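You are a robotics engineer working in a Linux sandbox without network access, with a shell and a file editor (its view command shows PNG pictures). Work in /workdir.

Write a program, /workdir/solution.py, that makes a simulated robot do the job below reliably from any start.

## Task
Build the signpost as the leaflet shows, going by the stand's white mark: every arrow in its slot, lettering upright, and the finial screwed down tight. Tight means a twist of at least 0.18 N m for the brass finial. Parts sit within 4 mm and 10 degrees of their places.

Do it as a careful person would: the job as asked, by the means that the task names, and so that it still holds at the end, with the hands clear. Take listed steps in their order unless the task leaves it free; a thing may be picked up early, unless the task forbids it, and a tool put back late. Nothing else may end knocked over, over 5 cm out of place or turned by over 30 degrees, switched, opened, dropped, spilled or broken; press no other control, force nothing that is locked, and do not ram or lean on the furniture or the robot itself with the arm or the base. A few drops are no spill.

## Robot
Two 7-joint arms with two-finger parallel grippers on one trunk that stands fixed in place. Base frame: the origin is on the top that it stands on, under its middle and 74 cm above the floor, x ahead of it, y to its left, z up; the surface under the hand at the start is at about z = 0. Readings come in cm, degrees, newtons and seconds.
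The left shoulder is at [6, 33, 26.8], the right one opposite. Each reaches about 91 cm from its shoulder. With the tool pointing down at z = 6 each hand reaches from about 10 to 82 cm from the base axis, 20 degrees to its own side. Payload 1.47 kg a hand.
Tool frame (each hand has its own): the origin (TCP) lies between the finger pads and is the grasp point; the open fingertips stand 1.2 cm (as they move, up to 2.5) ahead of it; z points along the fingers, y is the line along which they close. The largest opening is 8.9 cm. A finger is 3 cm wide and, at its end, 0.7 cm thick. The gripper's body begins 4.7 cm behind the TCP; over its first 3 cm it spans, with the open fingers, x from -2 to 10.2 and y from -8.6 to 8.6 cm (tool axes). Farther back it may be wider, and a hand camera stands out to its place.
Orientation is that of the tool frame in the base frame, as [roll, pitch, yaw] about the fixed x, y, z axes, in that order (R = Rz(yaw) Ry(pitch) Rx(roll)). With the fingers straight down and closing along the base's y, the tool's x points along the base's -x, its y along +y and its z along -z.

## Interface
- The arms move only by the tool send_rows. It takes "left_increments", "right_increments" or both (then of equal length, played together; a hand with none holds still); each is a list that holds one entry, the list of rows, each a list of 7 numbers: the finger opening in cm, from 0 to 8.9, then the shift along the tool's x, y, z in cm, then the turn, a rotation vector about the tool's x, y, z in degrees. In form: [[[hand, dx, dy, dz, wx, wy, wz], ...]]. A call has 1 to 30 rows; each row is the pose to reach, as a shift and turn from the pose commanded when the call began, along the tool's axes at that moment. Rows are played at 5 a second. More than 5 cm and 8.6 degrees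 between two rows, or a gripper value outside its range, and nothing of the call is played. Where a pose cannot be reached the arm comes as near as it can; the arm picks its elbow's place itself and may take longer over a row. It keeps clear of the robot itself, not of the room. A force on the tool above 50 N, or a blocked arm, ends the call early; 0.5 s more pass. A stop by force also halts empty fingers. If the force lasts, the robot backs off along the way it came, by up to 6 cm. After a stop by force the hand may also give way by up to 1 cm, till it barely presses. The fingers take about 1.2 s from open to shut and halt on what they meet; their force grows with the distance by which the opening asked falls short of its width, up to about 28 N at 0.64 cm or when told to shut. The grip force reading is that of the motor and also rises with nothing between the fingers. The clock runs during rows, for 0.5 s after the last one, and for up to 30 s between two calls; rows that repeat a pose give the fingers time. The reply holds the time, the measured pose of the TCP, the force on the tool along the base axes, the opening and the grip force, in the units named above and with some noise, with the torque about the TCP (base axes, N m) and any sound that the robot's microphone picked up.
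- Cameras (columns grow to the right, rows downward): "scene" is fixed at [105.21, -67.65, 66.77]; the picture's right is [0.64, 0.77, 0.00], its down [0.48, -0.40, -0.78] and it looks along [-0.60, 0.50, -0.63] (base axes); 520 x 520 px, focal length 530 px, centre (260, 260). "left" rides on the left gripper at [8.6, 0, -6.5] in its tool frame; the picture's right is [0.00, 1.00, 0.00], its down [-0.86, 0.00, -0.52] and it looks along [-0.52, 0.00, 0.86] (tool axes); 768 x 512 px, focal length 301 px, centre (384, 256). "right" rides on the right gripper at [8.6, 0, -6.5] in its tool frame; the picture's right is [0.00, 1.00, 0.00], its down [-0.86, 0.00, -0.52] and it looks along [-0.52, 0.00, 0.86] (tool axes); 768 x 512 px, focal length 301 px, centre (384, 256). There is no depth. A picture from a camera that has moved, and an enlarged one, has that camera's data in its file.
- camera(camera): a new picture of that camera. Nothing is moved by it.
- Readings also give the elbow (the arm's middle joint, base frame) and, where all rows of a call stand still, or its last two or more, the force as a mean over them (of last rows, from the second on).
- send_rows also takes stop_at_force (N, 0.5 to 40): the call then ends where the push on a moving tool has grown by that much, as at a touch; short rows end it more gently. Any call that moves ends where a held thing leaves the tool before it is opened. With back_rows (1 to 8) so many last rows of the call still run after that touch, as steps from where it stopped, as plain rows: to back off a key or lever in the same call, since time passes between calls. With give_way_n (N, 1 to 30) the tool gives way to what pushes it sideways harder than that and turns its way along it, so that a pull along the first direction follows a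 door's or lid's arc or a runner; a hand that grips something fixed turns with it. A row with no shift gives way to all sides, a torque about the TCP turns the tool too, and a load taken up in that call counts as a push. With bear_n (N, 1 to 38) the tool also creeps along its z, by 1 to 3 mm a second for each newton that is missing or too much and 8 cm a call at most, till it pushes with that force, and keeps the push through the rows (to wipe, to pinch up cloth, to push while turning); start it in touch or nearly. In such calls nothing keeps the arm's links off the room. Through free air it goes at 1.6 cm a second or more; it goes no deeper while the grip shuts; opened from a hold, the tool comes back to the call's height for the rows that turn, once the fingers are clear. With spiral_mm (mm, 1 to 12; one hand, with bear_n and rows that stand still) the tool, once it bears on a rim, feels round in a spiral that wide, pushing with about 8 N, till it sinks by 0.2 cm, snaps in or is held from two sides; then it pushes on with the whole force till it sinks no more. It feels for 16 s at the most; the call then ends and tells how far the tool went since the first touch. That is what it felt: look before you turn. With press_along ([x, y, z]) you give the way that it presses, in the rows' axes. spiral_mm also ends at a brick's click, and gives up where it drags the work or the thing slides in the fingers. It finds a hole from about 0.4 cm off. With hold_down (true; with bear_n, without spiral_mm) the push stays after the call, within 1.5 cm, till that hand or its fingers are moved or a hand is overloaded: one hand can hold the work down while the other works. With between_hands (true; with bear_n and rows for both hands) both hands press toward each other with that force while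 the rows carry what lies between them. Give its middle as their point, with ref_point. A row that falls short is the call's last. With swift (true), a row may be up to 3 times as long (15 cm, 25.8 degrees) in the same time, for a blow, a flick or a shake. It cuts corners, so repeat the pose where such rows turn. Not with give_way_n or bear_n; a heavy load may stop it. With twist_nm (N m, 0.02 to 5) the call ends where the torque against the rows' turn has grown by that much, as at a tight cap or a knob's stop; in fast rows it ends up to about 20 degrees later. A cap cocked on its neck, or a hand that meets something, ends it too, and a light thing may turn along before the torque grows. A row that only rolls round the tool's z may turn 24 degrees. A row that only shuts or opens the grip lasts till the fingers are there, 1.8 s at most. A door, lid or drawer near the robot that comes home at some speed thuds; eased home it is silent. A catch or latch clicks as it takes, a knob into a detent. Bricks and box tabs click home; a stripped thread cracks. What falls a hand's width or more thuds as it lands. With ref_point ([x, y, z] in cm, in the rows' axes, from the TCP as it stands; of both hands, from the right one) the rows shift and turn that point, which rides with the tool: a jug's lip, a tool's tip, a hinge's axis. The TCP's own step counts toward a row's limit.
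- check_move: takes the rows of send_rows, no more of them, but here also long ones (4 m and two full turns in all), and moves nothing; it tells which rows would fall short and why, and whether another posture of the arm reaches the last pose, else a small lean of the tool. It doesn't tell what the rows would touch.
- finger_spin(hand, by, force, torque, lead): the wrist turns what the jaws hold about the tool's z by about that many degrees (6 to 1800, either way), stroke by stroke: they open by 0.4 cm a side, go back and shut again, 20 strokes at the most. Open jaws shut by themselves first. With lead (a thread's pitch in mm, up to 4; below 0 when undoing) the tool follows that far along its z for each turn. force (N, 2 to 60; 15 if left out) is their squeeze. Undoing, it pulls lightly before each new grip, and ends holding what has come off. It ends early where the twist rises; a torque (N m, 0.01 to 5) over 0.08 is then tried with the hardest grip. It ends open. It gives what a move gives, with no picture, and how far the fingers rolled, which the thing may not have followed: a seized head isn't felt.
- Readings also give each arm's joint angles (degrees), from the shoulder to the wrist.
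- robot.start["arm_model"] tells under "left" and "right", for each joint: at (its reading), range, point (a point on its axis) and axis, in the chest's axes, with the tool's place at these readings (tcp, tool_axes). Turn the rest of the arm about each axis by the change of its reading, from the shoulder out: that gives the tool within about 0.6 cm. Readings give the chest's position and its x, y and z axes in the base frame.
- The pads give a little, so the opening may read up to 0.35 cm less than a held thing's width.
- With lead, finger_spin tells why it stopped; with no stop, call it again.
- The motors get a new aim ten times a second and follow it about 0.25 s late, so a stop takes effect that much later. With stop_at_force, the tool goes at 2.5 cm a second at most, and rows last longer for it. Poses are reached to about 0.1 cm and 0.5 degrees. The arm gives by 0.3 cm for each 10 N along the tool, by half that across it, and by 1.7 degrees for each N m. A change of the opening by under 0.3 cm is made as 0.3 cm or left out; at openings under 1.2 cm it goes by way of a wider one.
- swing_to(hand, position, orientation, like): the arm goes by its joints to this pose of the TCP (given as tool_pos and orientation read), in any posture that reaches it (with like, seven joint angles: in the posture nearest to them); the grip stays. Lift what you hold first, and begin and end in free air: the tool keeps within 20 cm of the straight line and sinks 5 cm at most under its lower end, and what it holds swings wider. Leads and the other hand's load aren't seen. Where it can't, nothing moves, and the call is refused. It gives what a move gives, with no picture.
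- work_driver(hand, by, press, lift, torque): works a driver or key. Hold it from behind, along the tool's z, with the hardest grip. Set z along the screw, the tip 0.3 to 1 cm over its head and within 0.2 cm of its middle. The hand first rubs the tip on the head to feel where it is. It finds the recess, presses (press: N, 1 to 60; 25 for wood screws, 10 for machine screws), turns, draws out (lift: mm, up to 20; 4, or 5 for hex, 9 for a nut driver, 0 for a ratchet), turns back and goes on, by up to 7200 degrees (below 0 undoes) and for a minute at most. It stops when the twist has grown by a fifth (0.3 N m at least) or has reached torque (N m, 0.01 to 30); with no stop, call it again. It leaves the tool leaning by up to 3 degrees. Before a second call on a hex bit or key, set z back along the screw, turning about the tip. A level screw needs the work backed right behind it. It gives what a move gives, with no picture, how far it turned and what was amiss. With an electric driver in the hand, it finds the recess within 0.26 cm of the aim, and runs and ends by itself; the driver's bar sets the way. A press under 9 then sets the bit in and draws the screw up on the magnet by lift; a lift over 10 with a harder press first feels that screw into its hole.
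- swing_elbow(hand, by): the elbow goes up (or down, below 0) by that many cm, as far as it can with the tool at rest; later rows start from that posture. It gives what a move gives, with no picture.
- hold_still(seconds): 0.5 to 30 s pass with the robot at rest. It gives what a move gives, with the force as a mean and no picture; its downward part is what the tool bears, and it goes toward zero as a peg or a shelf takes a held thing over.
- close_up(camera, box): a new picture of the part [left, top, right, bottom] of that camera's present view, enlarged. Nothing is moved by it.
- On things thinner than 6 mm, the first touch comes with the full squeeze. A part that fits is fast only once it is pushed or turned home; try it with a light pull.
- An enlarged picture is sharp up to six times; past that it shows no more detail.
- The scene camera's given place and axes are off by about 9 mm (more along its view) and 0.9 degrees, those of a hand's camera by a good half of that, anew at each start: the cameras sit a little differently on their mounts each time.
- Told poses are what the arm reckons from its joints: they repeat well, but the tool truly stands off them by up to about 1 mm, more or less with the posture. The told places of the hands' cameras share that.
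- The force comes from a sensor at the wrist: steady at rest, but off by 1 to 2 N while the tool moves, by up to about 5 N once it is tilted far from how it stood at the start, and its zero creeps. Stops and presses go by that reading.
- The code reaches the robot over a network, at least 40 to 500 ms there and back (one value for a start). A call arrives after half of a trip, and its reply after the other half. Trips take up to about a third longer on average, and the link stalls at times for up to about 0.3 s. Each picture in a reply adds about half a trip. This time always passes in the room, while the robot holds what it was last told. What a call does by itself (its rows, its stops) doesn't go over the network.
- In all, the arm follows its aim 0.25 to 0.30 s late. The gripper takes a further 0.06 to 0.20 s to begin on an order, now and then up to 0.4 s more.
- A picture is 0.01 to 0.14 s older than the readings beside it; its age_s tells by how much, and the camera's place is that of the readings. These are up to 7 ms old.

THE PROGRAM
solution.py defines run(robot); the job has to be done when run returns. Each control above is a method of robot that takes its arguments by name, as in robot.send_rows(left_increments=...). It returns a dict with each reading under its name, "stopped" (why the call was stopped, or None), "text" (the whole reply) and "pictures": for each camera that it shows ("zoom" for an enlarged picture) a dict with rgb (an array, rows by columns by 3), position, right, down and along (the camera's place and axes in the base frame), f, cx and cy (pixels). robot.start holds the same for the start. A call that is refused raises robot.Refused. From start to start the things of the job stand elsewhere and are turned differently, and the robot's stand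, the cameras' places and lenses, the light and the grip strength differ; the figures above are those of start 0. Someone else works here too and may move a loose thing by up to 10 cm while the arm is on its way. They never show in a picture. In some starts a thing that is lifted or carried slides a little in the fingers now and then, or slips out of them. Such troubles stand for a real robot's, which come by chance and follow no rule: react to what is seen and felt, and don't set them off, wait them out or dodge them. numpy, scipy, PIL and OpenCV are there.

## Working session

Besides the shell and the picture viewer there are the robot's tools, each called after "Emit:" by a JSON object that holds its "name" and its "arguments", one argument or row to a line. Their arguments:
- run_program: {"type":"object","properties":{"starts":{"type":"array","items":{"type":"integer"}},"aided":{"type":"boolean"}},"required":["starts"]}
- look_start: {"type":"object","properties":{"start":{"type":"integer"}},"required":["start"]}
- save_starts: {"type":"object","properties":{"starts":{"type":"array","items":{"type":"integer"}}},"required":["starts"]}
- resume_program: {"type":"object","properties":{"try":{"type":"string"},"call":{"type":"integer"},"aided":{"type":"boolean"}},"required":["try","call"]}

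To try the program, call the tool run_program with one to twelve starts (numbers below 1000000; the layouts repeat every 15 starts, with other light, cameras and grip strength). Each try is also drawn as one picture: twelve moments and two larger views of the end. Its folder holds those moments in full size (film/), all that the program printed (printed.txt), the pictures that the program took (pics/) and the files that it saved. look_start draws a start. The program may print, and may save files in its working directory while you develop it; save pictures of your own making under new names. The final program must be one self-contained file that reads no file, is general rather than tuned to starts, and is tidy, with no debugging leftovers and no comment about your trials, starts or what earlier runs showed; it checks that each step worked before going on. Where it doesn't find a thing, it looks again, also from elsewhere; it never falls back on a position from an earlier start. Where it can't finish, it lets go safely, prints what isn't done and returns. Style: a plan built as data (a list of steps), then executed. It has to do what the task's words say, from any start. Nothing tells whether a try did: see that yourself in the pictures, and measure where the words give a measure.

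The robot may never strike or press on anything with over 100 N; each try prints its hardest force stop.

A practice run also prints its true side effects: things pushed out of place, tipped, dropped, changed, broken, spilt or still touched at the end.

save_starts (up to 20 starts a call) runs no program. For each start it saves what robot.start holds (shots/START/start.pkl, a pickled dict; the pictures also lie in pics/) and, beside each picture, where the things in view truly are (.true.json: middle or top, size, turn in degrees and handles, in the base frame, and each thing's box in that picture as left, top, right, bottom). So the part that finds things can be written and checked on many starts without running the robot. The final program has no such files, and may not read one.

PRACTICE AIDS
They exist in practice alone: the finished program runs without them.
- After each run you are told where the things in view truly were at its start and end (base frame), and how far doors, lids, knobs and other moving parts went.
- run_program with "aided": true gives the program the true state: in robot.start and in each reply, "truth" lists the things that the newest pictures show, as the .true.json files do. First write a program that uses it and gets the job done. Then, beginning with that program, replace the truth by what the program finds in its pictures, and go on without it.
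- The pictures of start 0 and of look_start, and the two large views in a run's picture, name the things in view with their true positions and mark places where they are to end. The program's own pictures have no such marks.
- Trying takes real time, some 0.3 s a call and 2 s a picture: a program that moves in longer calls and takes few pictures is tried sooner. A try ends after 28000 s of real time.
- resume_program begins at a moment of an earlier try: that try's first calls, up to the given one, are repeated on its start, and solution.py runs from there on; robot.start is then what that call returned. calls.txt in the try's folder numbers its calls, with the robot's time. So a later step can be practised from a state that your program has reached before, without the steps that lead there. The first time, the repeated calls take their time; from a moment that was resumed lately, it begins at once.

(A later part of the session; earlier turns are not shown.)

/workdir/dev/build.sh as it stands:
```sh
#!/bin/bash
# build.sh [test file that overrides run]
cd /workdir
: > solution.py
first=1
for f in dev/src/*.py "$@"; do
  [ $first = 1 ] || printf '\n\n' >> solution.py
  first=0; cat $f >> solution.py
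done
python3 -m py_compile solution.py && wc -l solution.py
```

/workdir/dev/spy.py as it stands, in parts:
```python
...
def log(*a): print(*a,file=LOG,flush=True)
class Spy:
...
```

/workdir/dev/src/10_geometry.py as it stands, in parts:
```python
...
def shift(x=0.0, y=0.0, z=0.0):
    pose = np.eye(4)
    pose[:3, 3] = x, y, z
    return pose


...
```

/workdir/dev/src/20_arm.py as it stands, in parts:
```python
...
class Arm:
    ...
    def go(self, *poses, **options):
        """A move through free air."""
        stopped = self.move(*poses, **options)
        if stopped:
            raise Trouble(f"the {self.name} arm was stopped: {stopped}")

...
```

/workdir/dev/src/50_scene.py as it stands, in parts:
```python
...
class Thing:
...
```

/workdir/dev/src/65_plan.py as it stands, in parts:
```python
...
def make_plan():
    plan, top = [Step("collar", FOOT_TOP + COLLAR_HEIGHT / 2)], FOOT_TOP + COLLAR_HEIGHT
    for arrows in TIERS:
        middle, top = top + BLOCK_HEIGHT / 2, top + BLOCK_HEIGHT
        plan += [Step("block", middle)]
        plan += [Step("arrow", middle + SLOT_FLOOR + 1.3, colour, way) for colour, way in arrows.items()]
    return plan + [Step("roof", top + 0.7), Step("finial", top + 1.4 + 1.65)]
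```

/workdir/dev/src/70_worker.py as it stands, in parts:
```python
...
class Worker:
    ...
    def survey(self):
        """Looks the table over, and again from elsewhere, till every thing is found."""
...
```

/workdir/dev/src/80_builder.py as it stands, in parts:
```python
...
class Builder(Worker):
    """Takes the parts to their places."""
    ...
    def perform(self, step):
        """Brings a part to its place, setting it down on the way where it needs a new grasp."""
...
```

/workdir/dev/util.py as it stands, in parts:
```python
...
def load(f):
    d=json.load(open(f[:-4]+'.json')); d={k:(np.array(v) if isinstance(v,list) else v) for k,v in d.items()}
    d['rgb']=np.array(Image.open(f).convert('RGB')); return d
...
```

```bash
cd /workdir && cat dev/src/70_worker.py dev/src/80_builder.py; cat dev/t_plan.py dev/util.py dev/e9.py
```

```text
# ---------------------------------------------------------------- getting about and looking

PARKING = {"left": shift(28, 52, 42) @ downward(0), "right": shift(32, -53, 45) @ downward(0)}
# Where the camera stands to look the table over, and where it looks; and how both shift for a second look.
SURVEY = [((26, 20, 48), (23, 9, 0)), ((46, 1, 50), (41.5, -9.5, 0)), ((65, -22.5, 46), (62, -31, 0)),
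          ((56.5, -45, 50), (61.5, -32, 0)), ((38, -26, 52), (43, -13, 0)), ((18, -3, 50), (21, 7, 0))]
SURVEY_SHIFTS = [(0, 0, 0), (7, -7, -3), (-2, 7, 6)]
LEAFLET_VIEW = np.array([(60, -31, 46), (40, -54, 13)])
# How the camera stands to the stand while its mount is measured: its way, its tilt, and how far aside it aims.
STAND_VIEWS = [(100, 14, 0), (10, -12, 17), (10, 30, 0), (10, 14, -19), (-80, 14, 0), (-160, 22, 0)]


class Astray(Trouble):
    """A thing is not where it was last seen."""


class Worker:
    """Moves the arms about above the table and keeps the scene up to date."""

    def __init__(self, robot):
        readings = dict(robot.start)
        self.right, self.left = self.arms = [Arm(robot, name, readings) for name in ("right", "left")]
        for arm, other in itertools.permutations(self.arms):
            arm.neighbour = other.bulk(next(other.postures(PARKING[other.name])))
        self.scene = Scene()

    def travel(self, arm, pose, joints):
        """Swings the arm between high poses, by neutral postures where the way is not free; tells if it got there."""
        tall, hand = self.scene.tall(arm.load), np.r_[skin(hand_boxes(round(arm.opening)), 2.5), arm.load_points()]

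        def leeway(start, end):
            least = 0.0
            for between in np.linspace(start, end, int(np.abs(end - start).max() / 7) + 3)[1:-1]:
                tool, pivots, _ = arm.forward(between)
                points = apply(tool, hand)
                least = min(least, ELBOW_ROOM + 1.5 - pivots[3] @ BEHIND, points[:, 2].min() - 16,
                            distances(points, tall).min() - 3, arm.leeway(between, tall))
            return least

        roll = (arm.joints[6] + joints[6]) / 2
        neutral = [np.array([angle, -10, 0, 92, 0, 102, roll]) for angle in (20, 45, -5, 62, -30)]
        ways, refusals = [], 0
        for vias in itertools.chain([()], zip(neutral), itertools.permutations(neutral[1:], 2)):
            stops = [arm.joints, *vias, joints]
            ways.append((min(map(leeway, stops, stops[1:])), vias))
            if ways[-1][0] > -0.3:
                if arm.swing_by(vias, pose, joints):
                    return True
                refusals += 1
                if refusals == 2:
                    return False
        room, vias = max(ways, key=lambda way: way[0] - 0.3 * len(way[1]))
        return room > -3 and arm.swing_by(vias, pose, joints)

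    def park(self, arm):
        pose = PARKING[arm.name]
        if apart(arm.aim, pose)[0] > 1 and not self.travel(arm, pose, next(arm.postures(pose))):
            raise Trouble(f"the {arm.name} arm finds no way to its parking place")

    def ready(self, arm):
        """Gets the other arm out of the way, and this one's camera measured."""
        self.park(self.left if arm is self.right else self.right)
        if arm.mount is None and self.scene.stand:
            middle = self.scene.stand.at + 10 * UP
            views = [self.look(arm, middle + 38 * (turn(z=yaw) @ turn(y=tilt))[:3, 2], middle, 36, yaw, aside)
                     for yaw, tilt, aside in np.add(STAND_VIEWS, [heading(middle - arm.pivots[1]), 0, 0])]
            pose = calibrate(arm, views, self.scene.stand.pose, self.scene.blinds(shift(*middle), self.scene.stand))
            if pose is None:
                raise Astray("the views of the stand don't agree")
            self.scene.put_stand(pose)

    def aim_camera(self, arm, eye, target, yaw):
        """Brings the camera to the eye, looking at the target, with the hand high; tells whether it could."""
        tall = self.scene.tall(arm.load)
        for twist in (0, 30, -30, 60, -60, 100, -100, 140, -140, 180):
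            pose = facing(eye, target, yaw + twist)
            hand = apply(pose, np.r_[corners(hand_boxes(WIDE)), arm.load_points()])
            pose = shift(z=max(SAFE - hand[:, 2].min(), 0)) @ pose
            if norm(hand[:, :2], axis=1).min() > 8 and arm.reaches(pose):
                for joints in arm.postures(pose):
                    if arm.leeway(joints, tall) > 1:
                        return self.travel(arm, pose, joints)
        return False

    def look(self, arm, eye, target, width, yaw, aside=0.0):
        """A view of the target from the eye, or from as near to it as the arm gets; the camera may aim aside."""
        inward = unit((arm.pivots[1] - eye) * [1, 1, 0])
        if any(self.aim_camera(arm, eye + pull * inward, target + aside * level(yaw + 90), yaw)
               for pull in (0, 5, 10, 16, 23, -8)):
            return arm.picture(target, width)
        raise Trouble(f"the {arm.name} camera can't be brought to look at {target.round()}")

    def close_views(self, thing, earlier):
        """Two new slanting views of a part from different sides, the first one on its lettering if it has any."""
        arm, views, blinds = self.right, [], self.scene.blinds(thing.pose, thing)
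        surface = apply(thing.pose, thing.shape.points)
        eyes = [thing.at + 39 * UP + reach * level(way) for way in range(0, 360, 30) for reach in (14, 26, 40)]

        def merit(eye):
            way = unit(eye - thing.at)
            worth = -4 * hidden(surface, eye, blinds).mean() - norm((eye - arm.aim[:3, 3])[:2]) / 150
            worth -= sum(norm(eye - view.pose[:3, 3]) < 8 for view in earlier)
            if views:
                return worth + min(norm(way - unit(views[0].pose[:3, 3] - thing.at)), 0.7)
            return worth + 2 * min(abs(way @ thing.pose[:3, 1]), 0.65) * (thing.kind == "arrow") + 0.5 * way[2]

        for _ in range(2):
            if any(self.aim_camera(arm, eye, thing.at, heading(eye - thing.at))
                   for eye in sorted(eyes, key=merit, reverse=True)):
                views.append(arm.picture(thing.at, 30))
        return views

    def examine(self, views):
        """Looks closely at the parts that are in doubt, and forgets those that prove to be none."""
        scene, close = self.scene, []
        scene.name_arrows(views)
        for thing in sorted(scene.all(*PARTS), key=lambda thing: thing.at[1] - thing.at[0]):
            for attempt in range(3):
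                if attempt and not thing.sure:
                    close += self.close_views(thing, close)
                showing = [view for view in close if view.sees(apply(thing.pose, thing.shape.hull)).all()]
                if not thing.sure and len(showing) > 1:
                    scene.settle(thing, showing)
            if not thing.sure:
                scene.things.remove(thing)
                scene.mirages.append(thing)

    def find_stand(self, views):
        scene = self.scene
        found = scene.confirm(scene.stand, views) if scene.stand else None
        if found and found.score > 0.6:
            return scene.put_stand(found.pose)
        rough = next(EdgeSpace(views, 0.45).peaks("stand", LYING["stand"][0], False, 1), None)
        if rough is None:
            raise Astray("the stand is not to be seen")
        scene.things += [] if scene.stand else [Thing("stand", rough)]
        scene.put_stand(rough)
        if self.right.mount is not None:
            scene.put_stand(scene.confirm(scene.stand, views, 1.0).pose)

    def survey(self):
        """Looks the table over, and again from elsewhere, till every thing is found."""
        arm, scene = self.right, self.scene
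        self.park(self.left)
        if not arm.load:
            arm.set_grip(WIDE)
        for offset in np.array(SURVEY_SHIFTS):
            views = [self.look(arm, eye + offset, target + offset * [1, 1, 0], 78, 45) for eye, target in SURVEY]
            self.find_stand(views)
            facing_leaflet = self.look(arm, *LEAFLET_VIEW, 72, 45)
            self.ready(arm)
            for thing in scene.loose("leaflet", "board", *PARTS):
                if thing not in (self.left.load, arm.load):
                    found = scene.confirm(thing, [facing_leaflet, *views])
                    thing.pose = found.pose
                    if found.score < 0.55:
                        scene.things.remove(thing)
            if not scene.all("leaflet"):
                scene.things.append(Thing("leaflet", find_leaflet([facing_leaflet, *views], LEAFLET_VIEW[1]).pose))
            scene.mirages = []
            for _ in range(3):
                mirages = len(scene.mirages)
                scene.discover(views)
                self.examine(views)
                if len(scene.mirages) == mirages:
                    break
            if not any(map(scene.lacking, COUNTS)):
                return
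# ---------------------------------------------------------------- handling the parts

GUARD = {"stop_at_force": 7}                        # among the things, every move ends at a touch
FEEL = {"stop_at_force": 3, "stride": 0.12}         # a slow move that is meant to touch
HOVER = 0.5                                         # how far above its entry a part is lined up
# Where a part is pushed off to try again, in cm, when it meets a rim instead of its opening.
NUDGES = [(0, 0), (0, 0), (0.05, 0), (-0.05, 0), (0, 0.05), (0, -0.05)]


def entry_height(step):
    """How far above its seat a part enters its slot or meets what goes through it."""
    if step.kind == "arrow":
        return BLOCK_HEIGHT / 2 - SLOT_FLOOR
    top = STUD_TOP if step.kind in ("roof", "finial") else POST_TOP
    return top - step.height - lowest(step.kind, turn())


def nearest_alike(kind, pose, to):
    """Of the poses that look the same as this one, the one that is turned least from another."""
    return max((pose @ alike for alike in SYMMETRIES[kind]), key=lambda twin: np.sum(twin[:3, :3] * to[:3, :3]))


class Builder(Worker):
    """Takes the parts to their places."""

    def planner(self, thing):
        return Planner(self.arms, self.scene, thing)

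    def check_stand(self, view):
        found = self.scene.confirm(self.scene.stand, [view], 0.8)
        log("stand", round(found.score, 2), found.count, to_step(inv(self.scene.stand.pose) @ found.pose))
        if found.count > 80 and found.score < 0.5:
            raise Astray("the stand has been moved")
        return found

    def check_hold(self, arm, view):
        """Measures how the load sits in the fingers."""
        thing, expected = arm.load, arm.pose @ arm.hold
        if abs(arm.opening + 0.1 - arm.span) > 0.45:
            raise Astray(f"the {thing} is no longer in the fingers")
        across = np.abs(arm.hold[1, :3]) > 0.7
        slack = np.r_[np.where(across, 0.1, 0.5), np.where(across | (thing.kind == "finial"), 4, 0.7)]
        found = fit(thing.shape, expected, [view], slack=slack, reaches=(0.25, 0.15, 0.1, 0.06))
        if found.score < 0.6:
            for x, z, tilt in itertools.product((-0.6, 0, 0.6), (-0.5, 0, 0.5, 1.0), (-12, 0, 12)):
                start = arm.pose @ shift(x, 0, z + 1) @ turn(y=tilt) @ shift(z=-1) @ arm.hold
                other = fit(thing.shape, start, [view], slack=slack, reaches=(0.4, 0.25, 0.15, 0.1, 0.06))
                found = other if other.score > found.score + 0.03 else found
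        log("hold", thing, round(found.score, 2), found.count, to_step(inv(expected) @ found.pose))
        arm.hold = inv(arm.pose) @ found.pose

    def approach(self, arm, route):
        """Brings the hand to the high end of a route that it can follow."""
        if not self.travel(arm, route.high, route.joints) or not arm.can_go(route.above, route.near, route.tool):
            raise Trouble(f"the {arm.name} arm can't get there")

    def fetch(self, thing, leg):
        arm, route = leg.arm, leg.route
        grasp = inv(thing.pose) @ route.tool
        arm.set_grip(WIDE)
        self.approach(arm, route)
        views = [arm.picture(thing.at, 50)]
        self.check_stand(views[0])
        arm.set_grip(leg.width + SPARE)
        arm.go(route.above, **GUARD)
        views.append(arm.picture(thing.at, 16))
        found = self.scene.confirm(thing, views)
        log("sight", thing, round(found.score, 2), found.count, to_step(inv(thing.pose) @ found.pose))
        if found.score < 0.5:
            raise Astray(f"the {thing} is not where it was")
        thing.pose = found.pose
        tool = thing.pose @ grasp
        near = tool @ inv(route.tool) @ route.near
        arm.go(near, tool, **GUARD)
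        arm.set_grip(0)
        arm.load, arm.hold, arm.span = thing, inv(arm.pose) @ thing.pose, leg.width
        arm.go(near, route.above, route.high, stride=2)
        self.check_hold(arm, arm.picture(apply(arm.pose, arm.hold[:3, 3]), 12))

    def let_go(self, arm, route):
        """Opens the fingers, draws the hand up and sees where the load has come to rest."""
        thing = arm.load
        thing.pose = arm.pose @ arm.hold
        arm.set_grip(arm.span + SPARE)
        arm.load = None
        arm.go(shift(z=route.above[2, 3] - arm.aim[2, 3]) @ arm.aim, **GUARD)
        found = self.scene.confirm(thing, [arm.picture(thing.at, 16)], 0.3)
        log("left", thing, round(found.score, 2), found.count, to_step(inv(thing.pose) @ found.pose))
        arm.go(route.high, **GUARD)
        return found

    def set_down(self, arm, pose):
        """Sets the load down on the table or a board."""
        thing = arm.load
        route = self.planner(thing).way_down(arm, [pose])
        if route is None:
            raise Trouble(f"there is no way to set the {thing} down")
        pose = route.tool @ arm.hold
        self.approach(arm, route)
        arm.go(route.above, route.near, **GUARD)
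        self.check_hold(arm, arm.picture(apply(arm.pose, arm.hold[:3, 3]), 12))
        arm.ease_down(shift(z=HOVER) @ pose @ inv(arm.hold), arm.hold[:3, 3])
        arm.move(shift(z=-HOVER - 0.4) @ arm.aim, **FEEL)
        found = self.let_go(arm, route)
        if found.score < 0.5:
            raise Astray(f"the {thing} did not stay as it was set down")
        thing.pose = found.pose

    def sighting_poses(self, arm, planner, hover, socket):
        """Two poses beside and above the hover pose from which the camera sees the socket well."""
        points = np.r_[skin(hand_boxes(arm.span), 0.8), apply(arm.hold, skin(arm.load.shape.bulk, 0.5))]
        blinds = hand_boxes(arm.span)[:10] + moved(arm.hold, arm.load.shape.bulk)
        sights = {}
        for way in range(0, 360, 30):
            path = np.array([shift(*share * 4.5 * level(way)) @ hover for share in np.linspace(0, 1, 6)])
            if planner.relief.margins(path, points).min() > 1:
                sights[way] = len(arm.lens.outline(socket.shape, inv(path[-1]) @ socket.pose, blinds)[0])
        pairs = sorted(itertools.combinations(sights, 2), reverse=True,
                       key=lambda ways: min(map(sights.get, ways)) * self.baseline(hover, socket, ways))
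        return [shift(*4.5 * level(way)) @ hover for way in (pairs[0] if pairs else sights)]

    @staticmethod
    def baseline(hover, socket, ways):
        sight = unit(apply(hover, CAMERA_AT) - apply(socket.pose, socket.shape.hull).mean(0))
        return norm(np.cross(level(ways[0]) - level(ways[1]), sight)) ** 0.5

    def line_up(self, arm, step, socket, views, nudge):
        """Brings the load exactly over its opening, as the views and one more picture show it."""
        thing, rise = arm.load, shift(z=entry_height(step) + HOVER)
        inner = Step("block", step.height - SLOT_FLOOR - 1.3).seat if thing.kind == "arrow" else np.eye(4)
        point = [-4.5 * (thing.kind == "arrow"), 0, lowest(thing.kind, turn())]
        for looks in (1, 0):
            others = self.scene.blinds(socket.pose, thing, socket, self.scene.stand)
            others += moved(self.scene.stand.pose, SHAPES["stand"].solids) * (thing.kind == "arrow")
            found = fit(socket.shape, socket.pose, views, others, (0.2, 0.2, 0.1, 0.1, 0.1, 2), (0.25, 0.15, 0.1, 0.06))
            log("socket", round(found.score, 2), found.count, to_step(inv(socket.pose) @ found.pose))
            socket.pose = found.pose
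            frame = nearest_alike("block", socket.pose, self.scene.stand.pose) @ inv(inner)
            seat = nearest_alike(thing.kind, frame @ step.seat, arm.pose @ arm.hold)
            seat = shift(*seat[:3, 3]) @ upright(seat)
            arm.ease_down(shift(*nudge) @ rise @ seat @ inv(arm.hold), apply(arm.hold, point))
            if looks:
                views.append(self.sight(arm, socket, apply(arm.pose @ arm.hold, point)))
        return seat

    def sight(self, arm, socket, opening):
        """A view of the socket's opening and the load, which also tells how the load sits."""
        middle = apply(arm.pose, arm.hold[:3, 3])
        view = arm.picture(0.7 * opening + 0.3 * middle, 11 + 1.2 * norm(middle - opening))
        self.check_hold(arm, view)
        view.blinds += moved(arm.pose @ arm.hold, arm.load.shape.bulk)
        return view

    def mount(self, arm, step):
        """Puts the load in its place on the stand."""
        thing, scene = arm.load, self.scene
        planner = self.planner(thing)
        route = planner.way_down(arm, [scene.stand.pose @ step.seat])
        if route is None:
            raise Trouble(f"the {thing} can't be put in its place as it is held")
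        self.approach(arm, route)
        view = arm.picture(scene.stand.at + 10 * UP, 45)
        view.blinds += moved(arm.pose @ arm.hold, thing.shape.bulk)
        self.check_stand(view)
        socket = Thing("tip", scene.stand.pose)
        if thing.kind == "arrow":
            socket = min(scene.all("block"), key=lambda block: norm(block.at - scene.stand.at - step.height * UP))
        entry = entry_height(step)
        opening = apply(route.tool @ arm.hold, [-4.5 * (thing.kind == "arrow"), 0, lowest(thing.kind, turn()) + entry])
        over = shift(z=entry + (3.3 if thing.kind in ("collar", "block") else 1.5)) @ route.tool
        arm.go(over, **GUARD)
        views = []
        for pose in self.sighting_poses(arm, planner, over, socket):
            arm.go(over, pose)
            views.append(self.sight(arm, socket, opening))
        arm.go(over)
        for nudge in NUDGES:
            seat = self.line_up(arm, step, socket, views, nudge)
            if not arm.move(shift(z=-HOVER - 0.5) @ arm.aim, **FEEL):
                break
            log("RIM", (arm.pose @ arm.hold)[2, 3] - seat[2, 3] - entry)
            if thing.kind == "finial":
                break
        else:
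            raise Trouble(f"the {thing} won't go in")
        if thing.kind == "finial":
            return self.screw(arm, route)
        left = (arm.aim @ arm.hold)[2, 3] - seat[2, 3]
        if not arm.move(shift(z=0.5 - left) @ arm.aim, **GUARD):
            arm.move(shift(z=-0.9) @ arm.aim, **FEEL)
        log("SEATED", (arm.pose @ arm.hold)[2, 3] - seat[2, 3])
        thing.seat = inv(scene.stand.pose) @ seat
        found = self.let_go(arm, route)
        thing.pose, thing.seat = found.pose, inv(scene.stand.pose) @ found.pose

    def perform(self, step):
        """Brings a part to its place, setting it down on the way where it needs a new grasp."""
        scene = self.scene
        things = [thing for thing in scene.loose(step.kind) if thing.colour == step.colour]
        thing = min(things, key=lambda thing: norm(thing.at - scene.stand.at))
        while thing.seat is None:
            seat = scene.stand.pose @ step.seat
            planner = self.planner(thing)
            leg = planner.next_leg(seat)
            log("====", step, planner.cost)
            self.ready(leg.arm)
            self.fetch(thing, leg)
            if leg.goal is seat:
                self.mount(leg.arm, step)
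            else:
                self.set_down(leg.arm, leg.goal)
"""offline: plan the whole build on saved scenes"""
import sys; sys.path.insert(0,'/workdir/dev'); sys.path.insert(0,'/workdir')
from util import *
from solution import *
np.set_printoptions(suppress=True,linewidth=200,precision=1)
class R: pass
for run in sys.argv[1:]:
    r=R(); r.start=pickle.load(open(f"shots/{int(run.split('start')[1])%15}/start.pkl",'rb')); w=Builder(r)
    w.scene,w.right.mount=pickle.load(open(f'dev/scenes/{run}.pkl','rb')); sc=w.scene; print('##',run)
    for step in make_plan():
        things=[t for t in sc.loose(step.kind) if t.colour==step.colour]
        if not things: print(step,'MISSING'); continue
        th=min(things,key=lambda t:norm(t.at-sc.stand.at)); seat=sc.stand.pose@step.seat; line=f'{step.colour or step.kind} {th.at}'
        for k in range(4):
            t0=time.time(); p=w.planner(th); leg=p.next_leg(seat)
            if leg is None: line+=f' NO WAY {time.time()-t0:.0f}s'; break
            T=leg.route.tool; lean=np.degrees(np.arctan2(T[2,0],-T[2,2]))
            line+=f' | {leg.arm.name[0]} c{p.cost:.1f} lean{-lean:.0f} {time.time()-t0:.0f}s'
            if leg.goal is seat: break
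            th.pose=leg.goal; line+=f' to{th.at}/{slant(th.pose):.0f}'
        th.pose,th.seat=seat,step.seat
        if os.environ.get('V') or k or leg is None or p.cost>5 or leg.arm.name=='left': print(line,flush=True)
import json,numpy as np,cv2,glob
from PIL import Image
def load(f):
    d=json.load(open(f[:-4]+'.json')); d={k:(np.array(v) if isinstance(v,list) else v) for k,v in d.items()}
    d['rgb']=np.array(Image.open(f).convert('RGB')); return d
def proj(p,X):
    X=np.array(X,float)-p['position']; z=X@p['along']
    return np.stack([p['cx']+p['f']*(X@p['right'])/z,p['cy']+p['f']*(X@p['down'])/z],-1)
import sys,pickle,os
sys.path.insert(0,'/workdir')
from montage import mont
def draw(view,items,img=None,col=(0,255,255)):
    a=view.rgb.copy() if img is None else img
    for shape,pose in items:
        P,px,n,s=view.outline(shape,pose)
        for u in px: cv2.circle(a,(int(u[0]*16),int(u[1]*16)),14,col,-1,cv2.LINE_AA,4)
    return a
class FakeArm:
    mount=None
def truth(run):
    th={}
    for T in pickle.load(open(run+'/truth.pkl','rb')):
        for t in T: th[(t['name'],round(t['centre'][0]),round(t['centre'][1]))]=t
    return list(th.values())
RUNS=[f'runs/008_start{s}' for s in range(8)]+[f'runs/010_start{s}' for s in range(23,30)]
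def survey_files(run):
    F=sorted(glob.glob(run+'/pics/*zoom.png')); return F[:4],F[-5:],(F[4] if len(F)>9 else None)
RUNS.append('runs/012_start32')
def survey_files(run):
    F=sorted(glob.glob(run+'/pics/*zoom.png'))
    if len(F)>=12: return F[:3]+F[4:7],F[7:12],F[3]
    return F[:4],F[-5:],(F[4] if len(F)>9 else None)

def close_files(run): return sorted(glob.glob(run+'/pics/*zoom.png'))[12:]

def survey_files(run):
    F=sorted(glob.glob(run+'/pics/*zoom.png')); n=6 if int(run.split('/')[-1][:3])>13 else 5
    return F[:3]+F[4:7],F[7:7+n],F[3]
def close_files(run): return sorted(glob.glob(run+'/pics/*zoom.png'))[13:]
import sys; sys.path.insert(0,'/workdir/dev'); sys.path.insert(0,'/workdir')
from util import *
from solution import *
np.set_printoptions(suppress=True,linewidth=200,precision=1)
for run in sys.argv[1:]:
    A,B,Lf=survey_files(run); arm=FakeArm(); th=truth(run) if os.path.exists(run+'/truth.pkl') else []
    sv=[View(load(f),arm) for f in A]; cv=[View(load(f),arm) for f in B]; t0=time.time()
    st=calibrate(arm,cv,next(EdgeSpace(sv,.45).peaks('stand',LYING['stand'][0],False,1)))
    sc=Scene(); sc.things.append(Thing('stand',st))
    lf=find_leaflet([View(load(Lf),arm)]+sv,LEAFLET_VIEW[1]); sc.things.append(Thing('leaflet',lf.pose))
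    sc.discover(sv); sc.name_arrows(sv); line=''; C=[View(load(f),arm) for f in close_files(run)]
    for p in sc.all(*PARTS):
        sh=[v for v in C if v.sees(apply(p.pose,p.shape.hull)).all()]
        if not p.sure and len(sh)>1:
            sc.settle(p,sh)
            if not p.sure: line+=f' UNSURE {p}{p.at}'
        T=[t for t in th if p.kind in t['name']]
        if not T: line+=f' {p}?{p.at}/{slant(p.pose):.0f}'; continue
        t=min(T,key=lambda t:norm(t['centre']-p.at)); d=norm(t['centre']-p.at)
        if d>.25 or (p.kind=='arrow' and abs((heading(p.pose[:3,0])-t['yaw']+180)%360-180)>5) or abs(slant(p.pose)-t['tilt'])>3: line+=f" {p}!{p.at-t['centre']}/{slant(p.pose):.0f}vs{t['tilt']}"
    print(run[5:],f'{time.time()-t0:.0f}s',line,'| lack',{k:sc.lacking(k) for k in COUNTS if sc.lacking(k)},flush=True)
    pickle.dump((sc,arm.mount),open(f'dev/scenes/{run[5:]}.pkl','wb'))
```

View /workdir/start0/pics/000_scene.png

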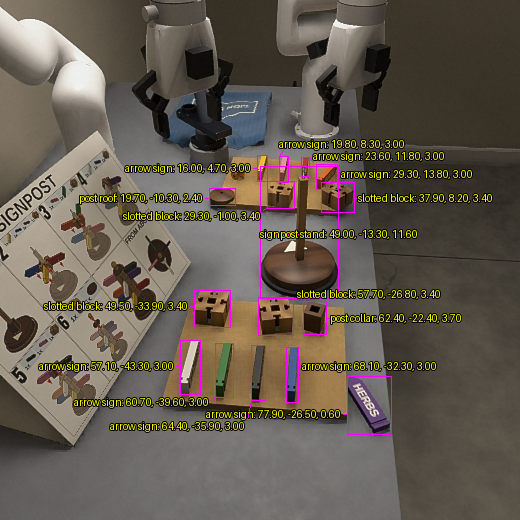

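```bash
cd /workdir && cat > dev/t_build.py <<'EOF'
import traceback,os
def dump(w,name,robot):
    pickle.dump(dict(things=[vars(t) for t in w.scene.things],mounts=[a.mount for a in w.arms],n=robot.n),open(name+'.pkl','wb'))
    log('#### saved',name,'after call',robot.n)
def restore(w,path):
    d=pickle.load(open(path,'rb')); w.scene.things=[Thing(**t) for t in d['things']]
    for a,m in zip(w.arms,d['mounts']): a.mount=m
def run(robot):
    robot=Spy(robot); w=Builder(robot)
    try:
        for a in w.arms: a.go(shift(z=max(40-a.aim[2,3],0))@a.aim)
        w.survey(); dump(w,'s0',robot)
        for k,step in enumerate(make_plan()[:3]):
            w.perform(step); dump(w,f's{k+1}',robot)
    except Exception: log(traceback.format_exc()); print(traceback.format_exc()[-600:])
EOF
dev/build.sh dev/spy.py dev/t_build.py
```

```text
1893 solution.py
```

Emit:
{"name": "run_program", "arguments": {
  "starts": [1]
}}

```text
start 1: the program ran to its end; ended at 277 s after 130 calls; force stops 0; side effects: post collar is still touched; picture: runs/015_start1/film.png
truly, at the start (base frame, cm): signpost stand middle [46.3, -11.4, 11.6], turned 16.0 degrees; post collar middle [62.2, -21.2, 3.7], turned 135.0 degrees; slotted block middle [55.9, -27.6, 3.4], turned 139.0 degrees; slotted block middle [38.3, 7.9, 3.4], turned -118.0 degrees; slotted block middle [49.5, -33.9, 3.4], turned 132.0 degrees; slotted block middle [29.7, -2.7, 3.4], turned -103.0 degrees; arrow sign middle [28.4, 9.1, 3.0], turned -52.0 degrees; arrow sign middle [68.1, -32.3, 3.0], turned 135.0 degrees; arrow sign middle [18.4, 3.5, 3.0], turned 126.0 degrees; arrow sign middle [60.7, -39.6, 3.0], turned 135.0 degrees; arrow sign middle [31.2, 15.4, 3.0], turned -61.0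 degrees; arrow sign middle [72.4, -27.1, 3.0], turned -114.0 degrees; arrow sign middle [55.6, -45.1, 3.0], turned 10.0 degrees; arrow sign middle [23.9, 7.1, 3.0], turned 126.0 degrees; arrow sign middle [66.4, -36.4, 3.0], turned -44.0 degrees; brass finial middle [12.7, 0.7, 3.4], turned 135.0 degrees
truly, at the end (base frame, cm): signpost stand middle [46.3, -11.4, 11.6], turned 16.0 degrees; post collar middle [46.3, -11.2, 22.5], turned 17.0 degrees; slotted block middle [55.9, -27.6, 3.4], turned 139.0 degrees; slotted block middle [38.3, 7.9, 3.4], turned -118.0 degrees; slotted block middle [49.5, -33.9, 3.4], turned 132.0 degrees; slotted block middle [29.7, -2.7, 3.4], turned -103.0 degrees; arrow sign middle [28.4, 9.1, 3.0], turned -52.0 degrees; arrow sign middle [68.1, -32.3, 3.0], turned 135.0 degrees; arrow sign middle [18.4, 3.5, 3.0], turned 126.0 degrees; arrow sign middle [60.7, -39.6, 3.0], turned 135.0 degrees; arrow sign middle [31.2, 15.4, 3.0], turned -61.0 degrees; arrow sign middle [72.4, -27.1, 3.0], turned -114.0 degrees; arrow sign middle [55.6, -45.1, 3.0], turned 10.0 degrees; arrow sign middle [23.9, 7.1, 3.0], turned 126.0 degrees; arrow sign middle [66.4, -36.4, 3.0], turned -44.0 degrees; brass finial middle [12.7, 0.7, 3.4], turned 135.0 degrees
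Traceback (most recent call last):
  File "solution.py", line 1892, in run
    w.perform(step); dump(w,f's{k+1}',robot)
    ~~~~~~~~~^^^^^^
  File "solution.py", line 1854, in perform
    self.mount(leg.arm, step)
    ~~~~~~~~~~^^^^^^^^^^^^^^^
  File "solution.py", line 1830, in mount
    raise Trouble(f"the {thing} won't go in")
<run_path>.Trouble: the collar won't go in
```

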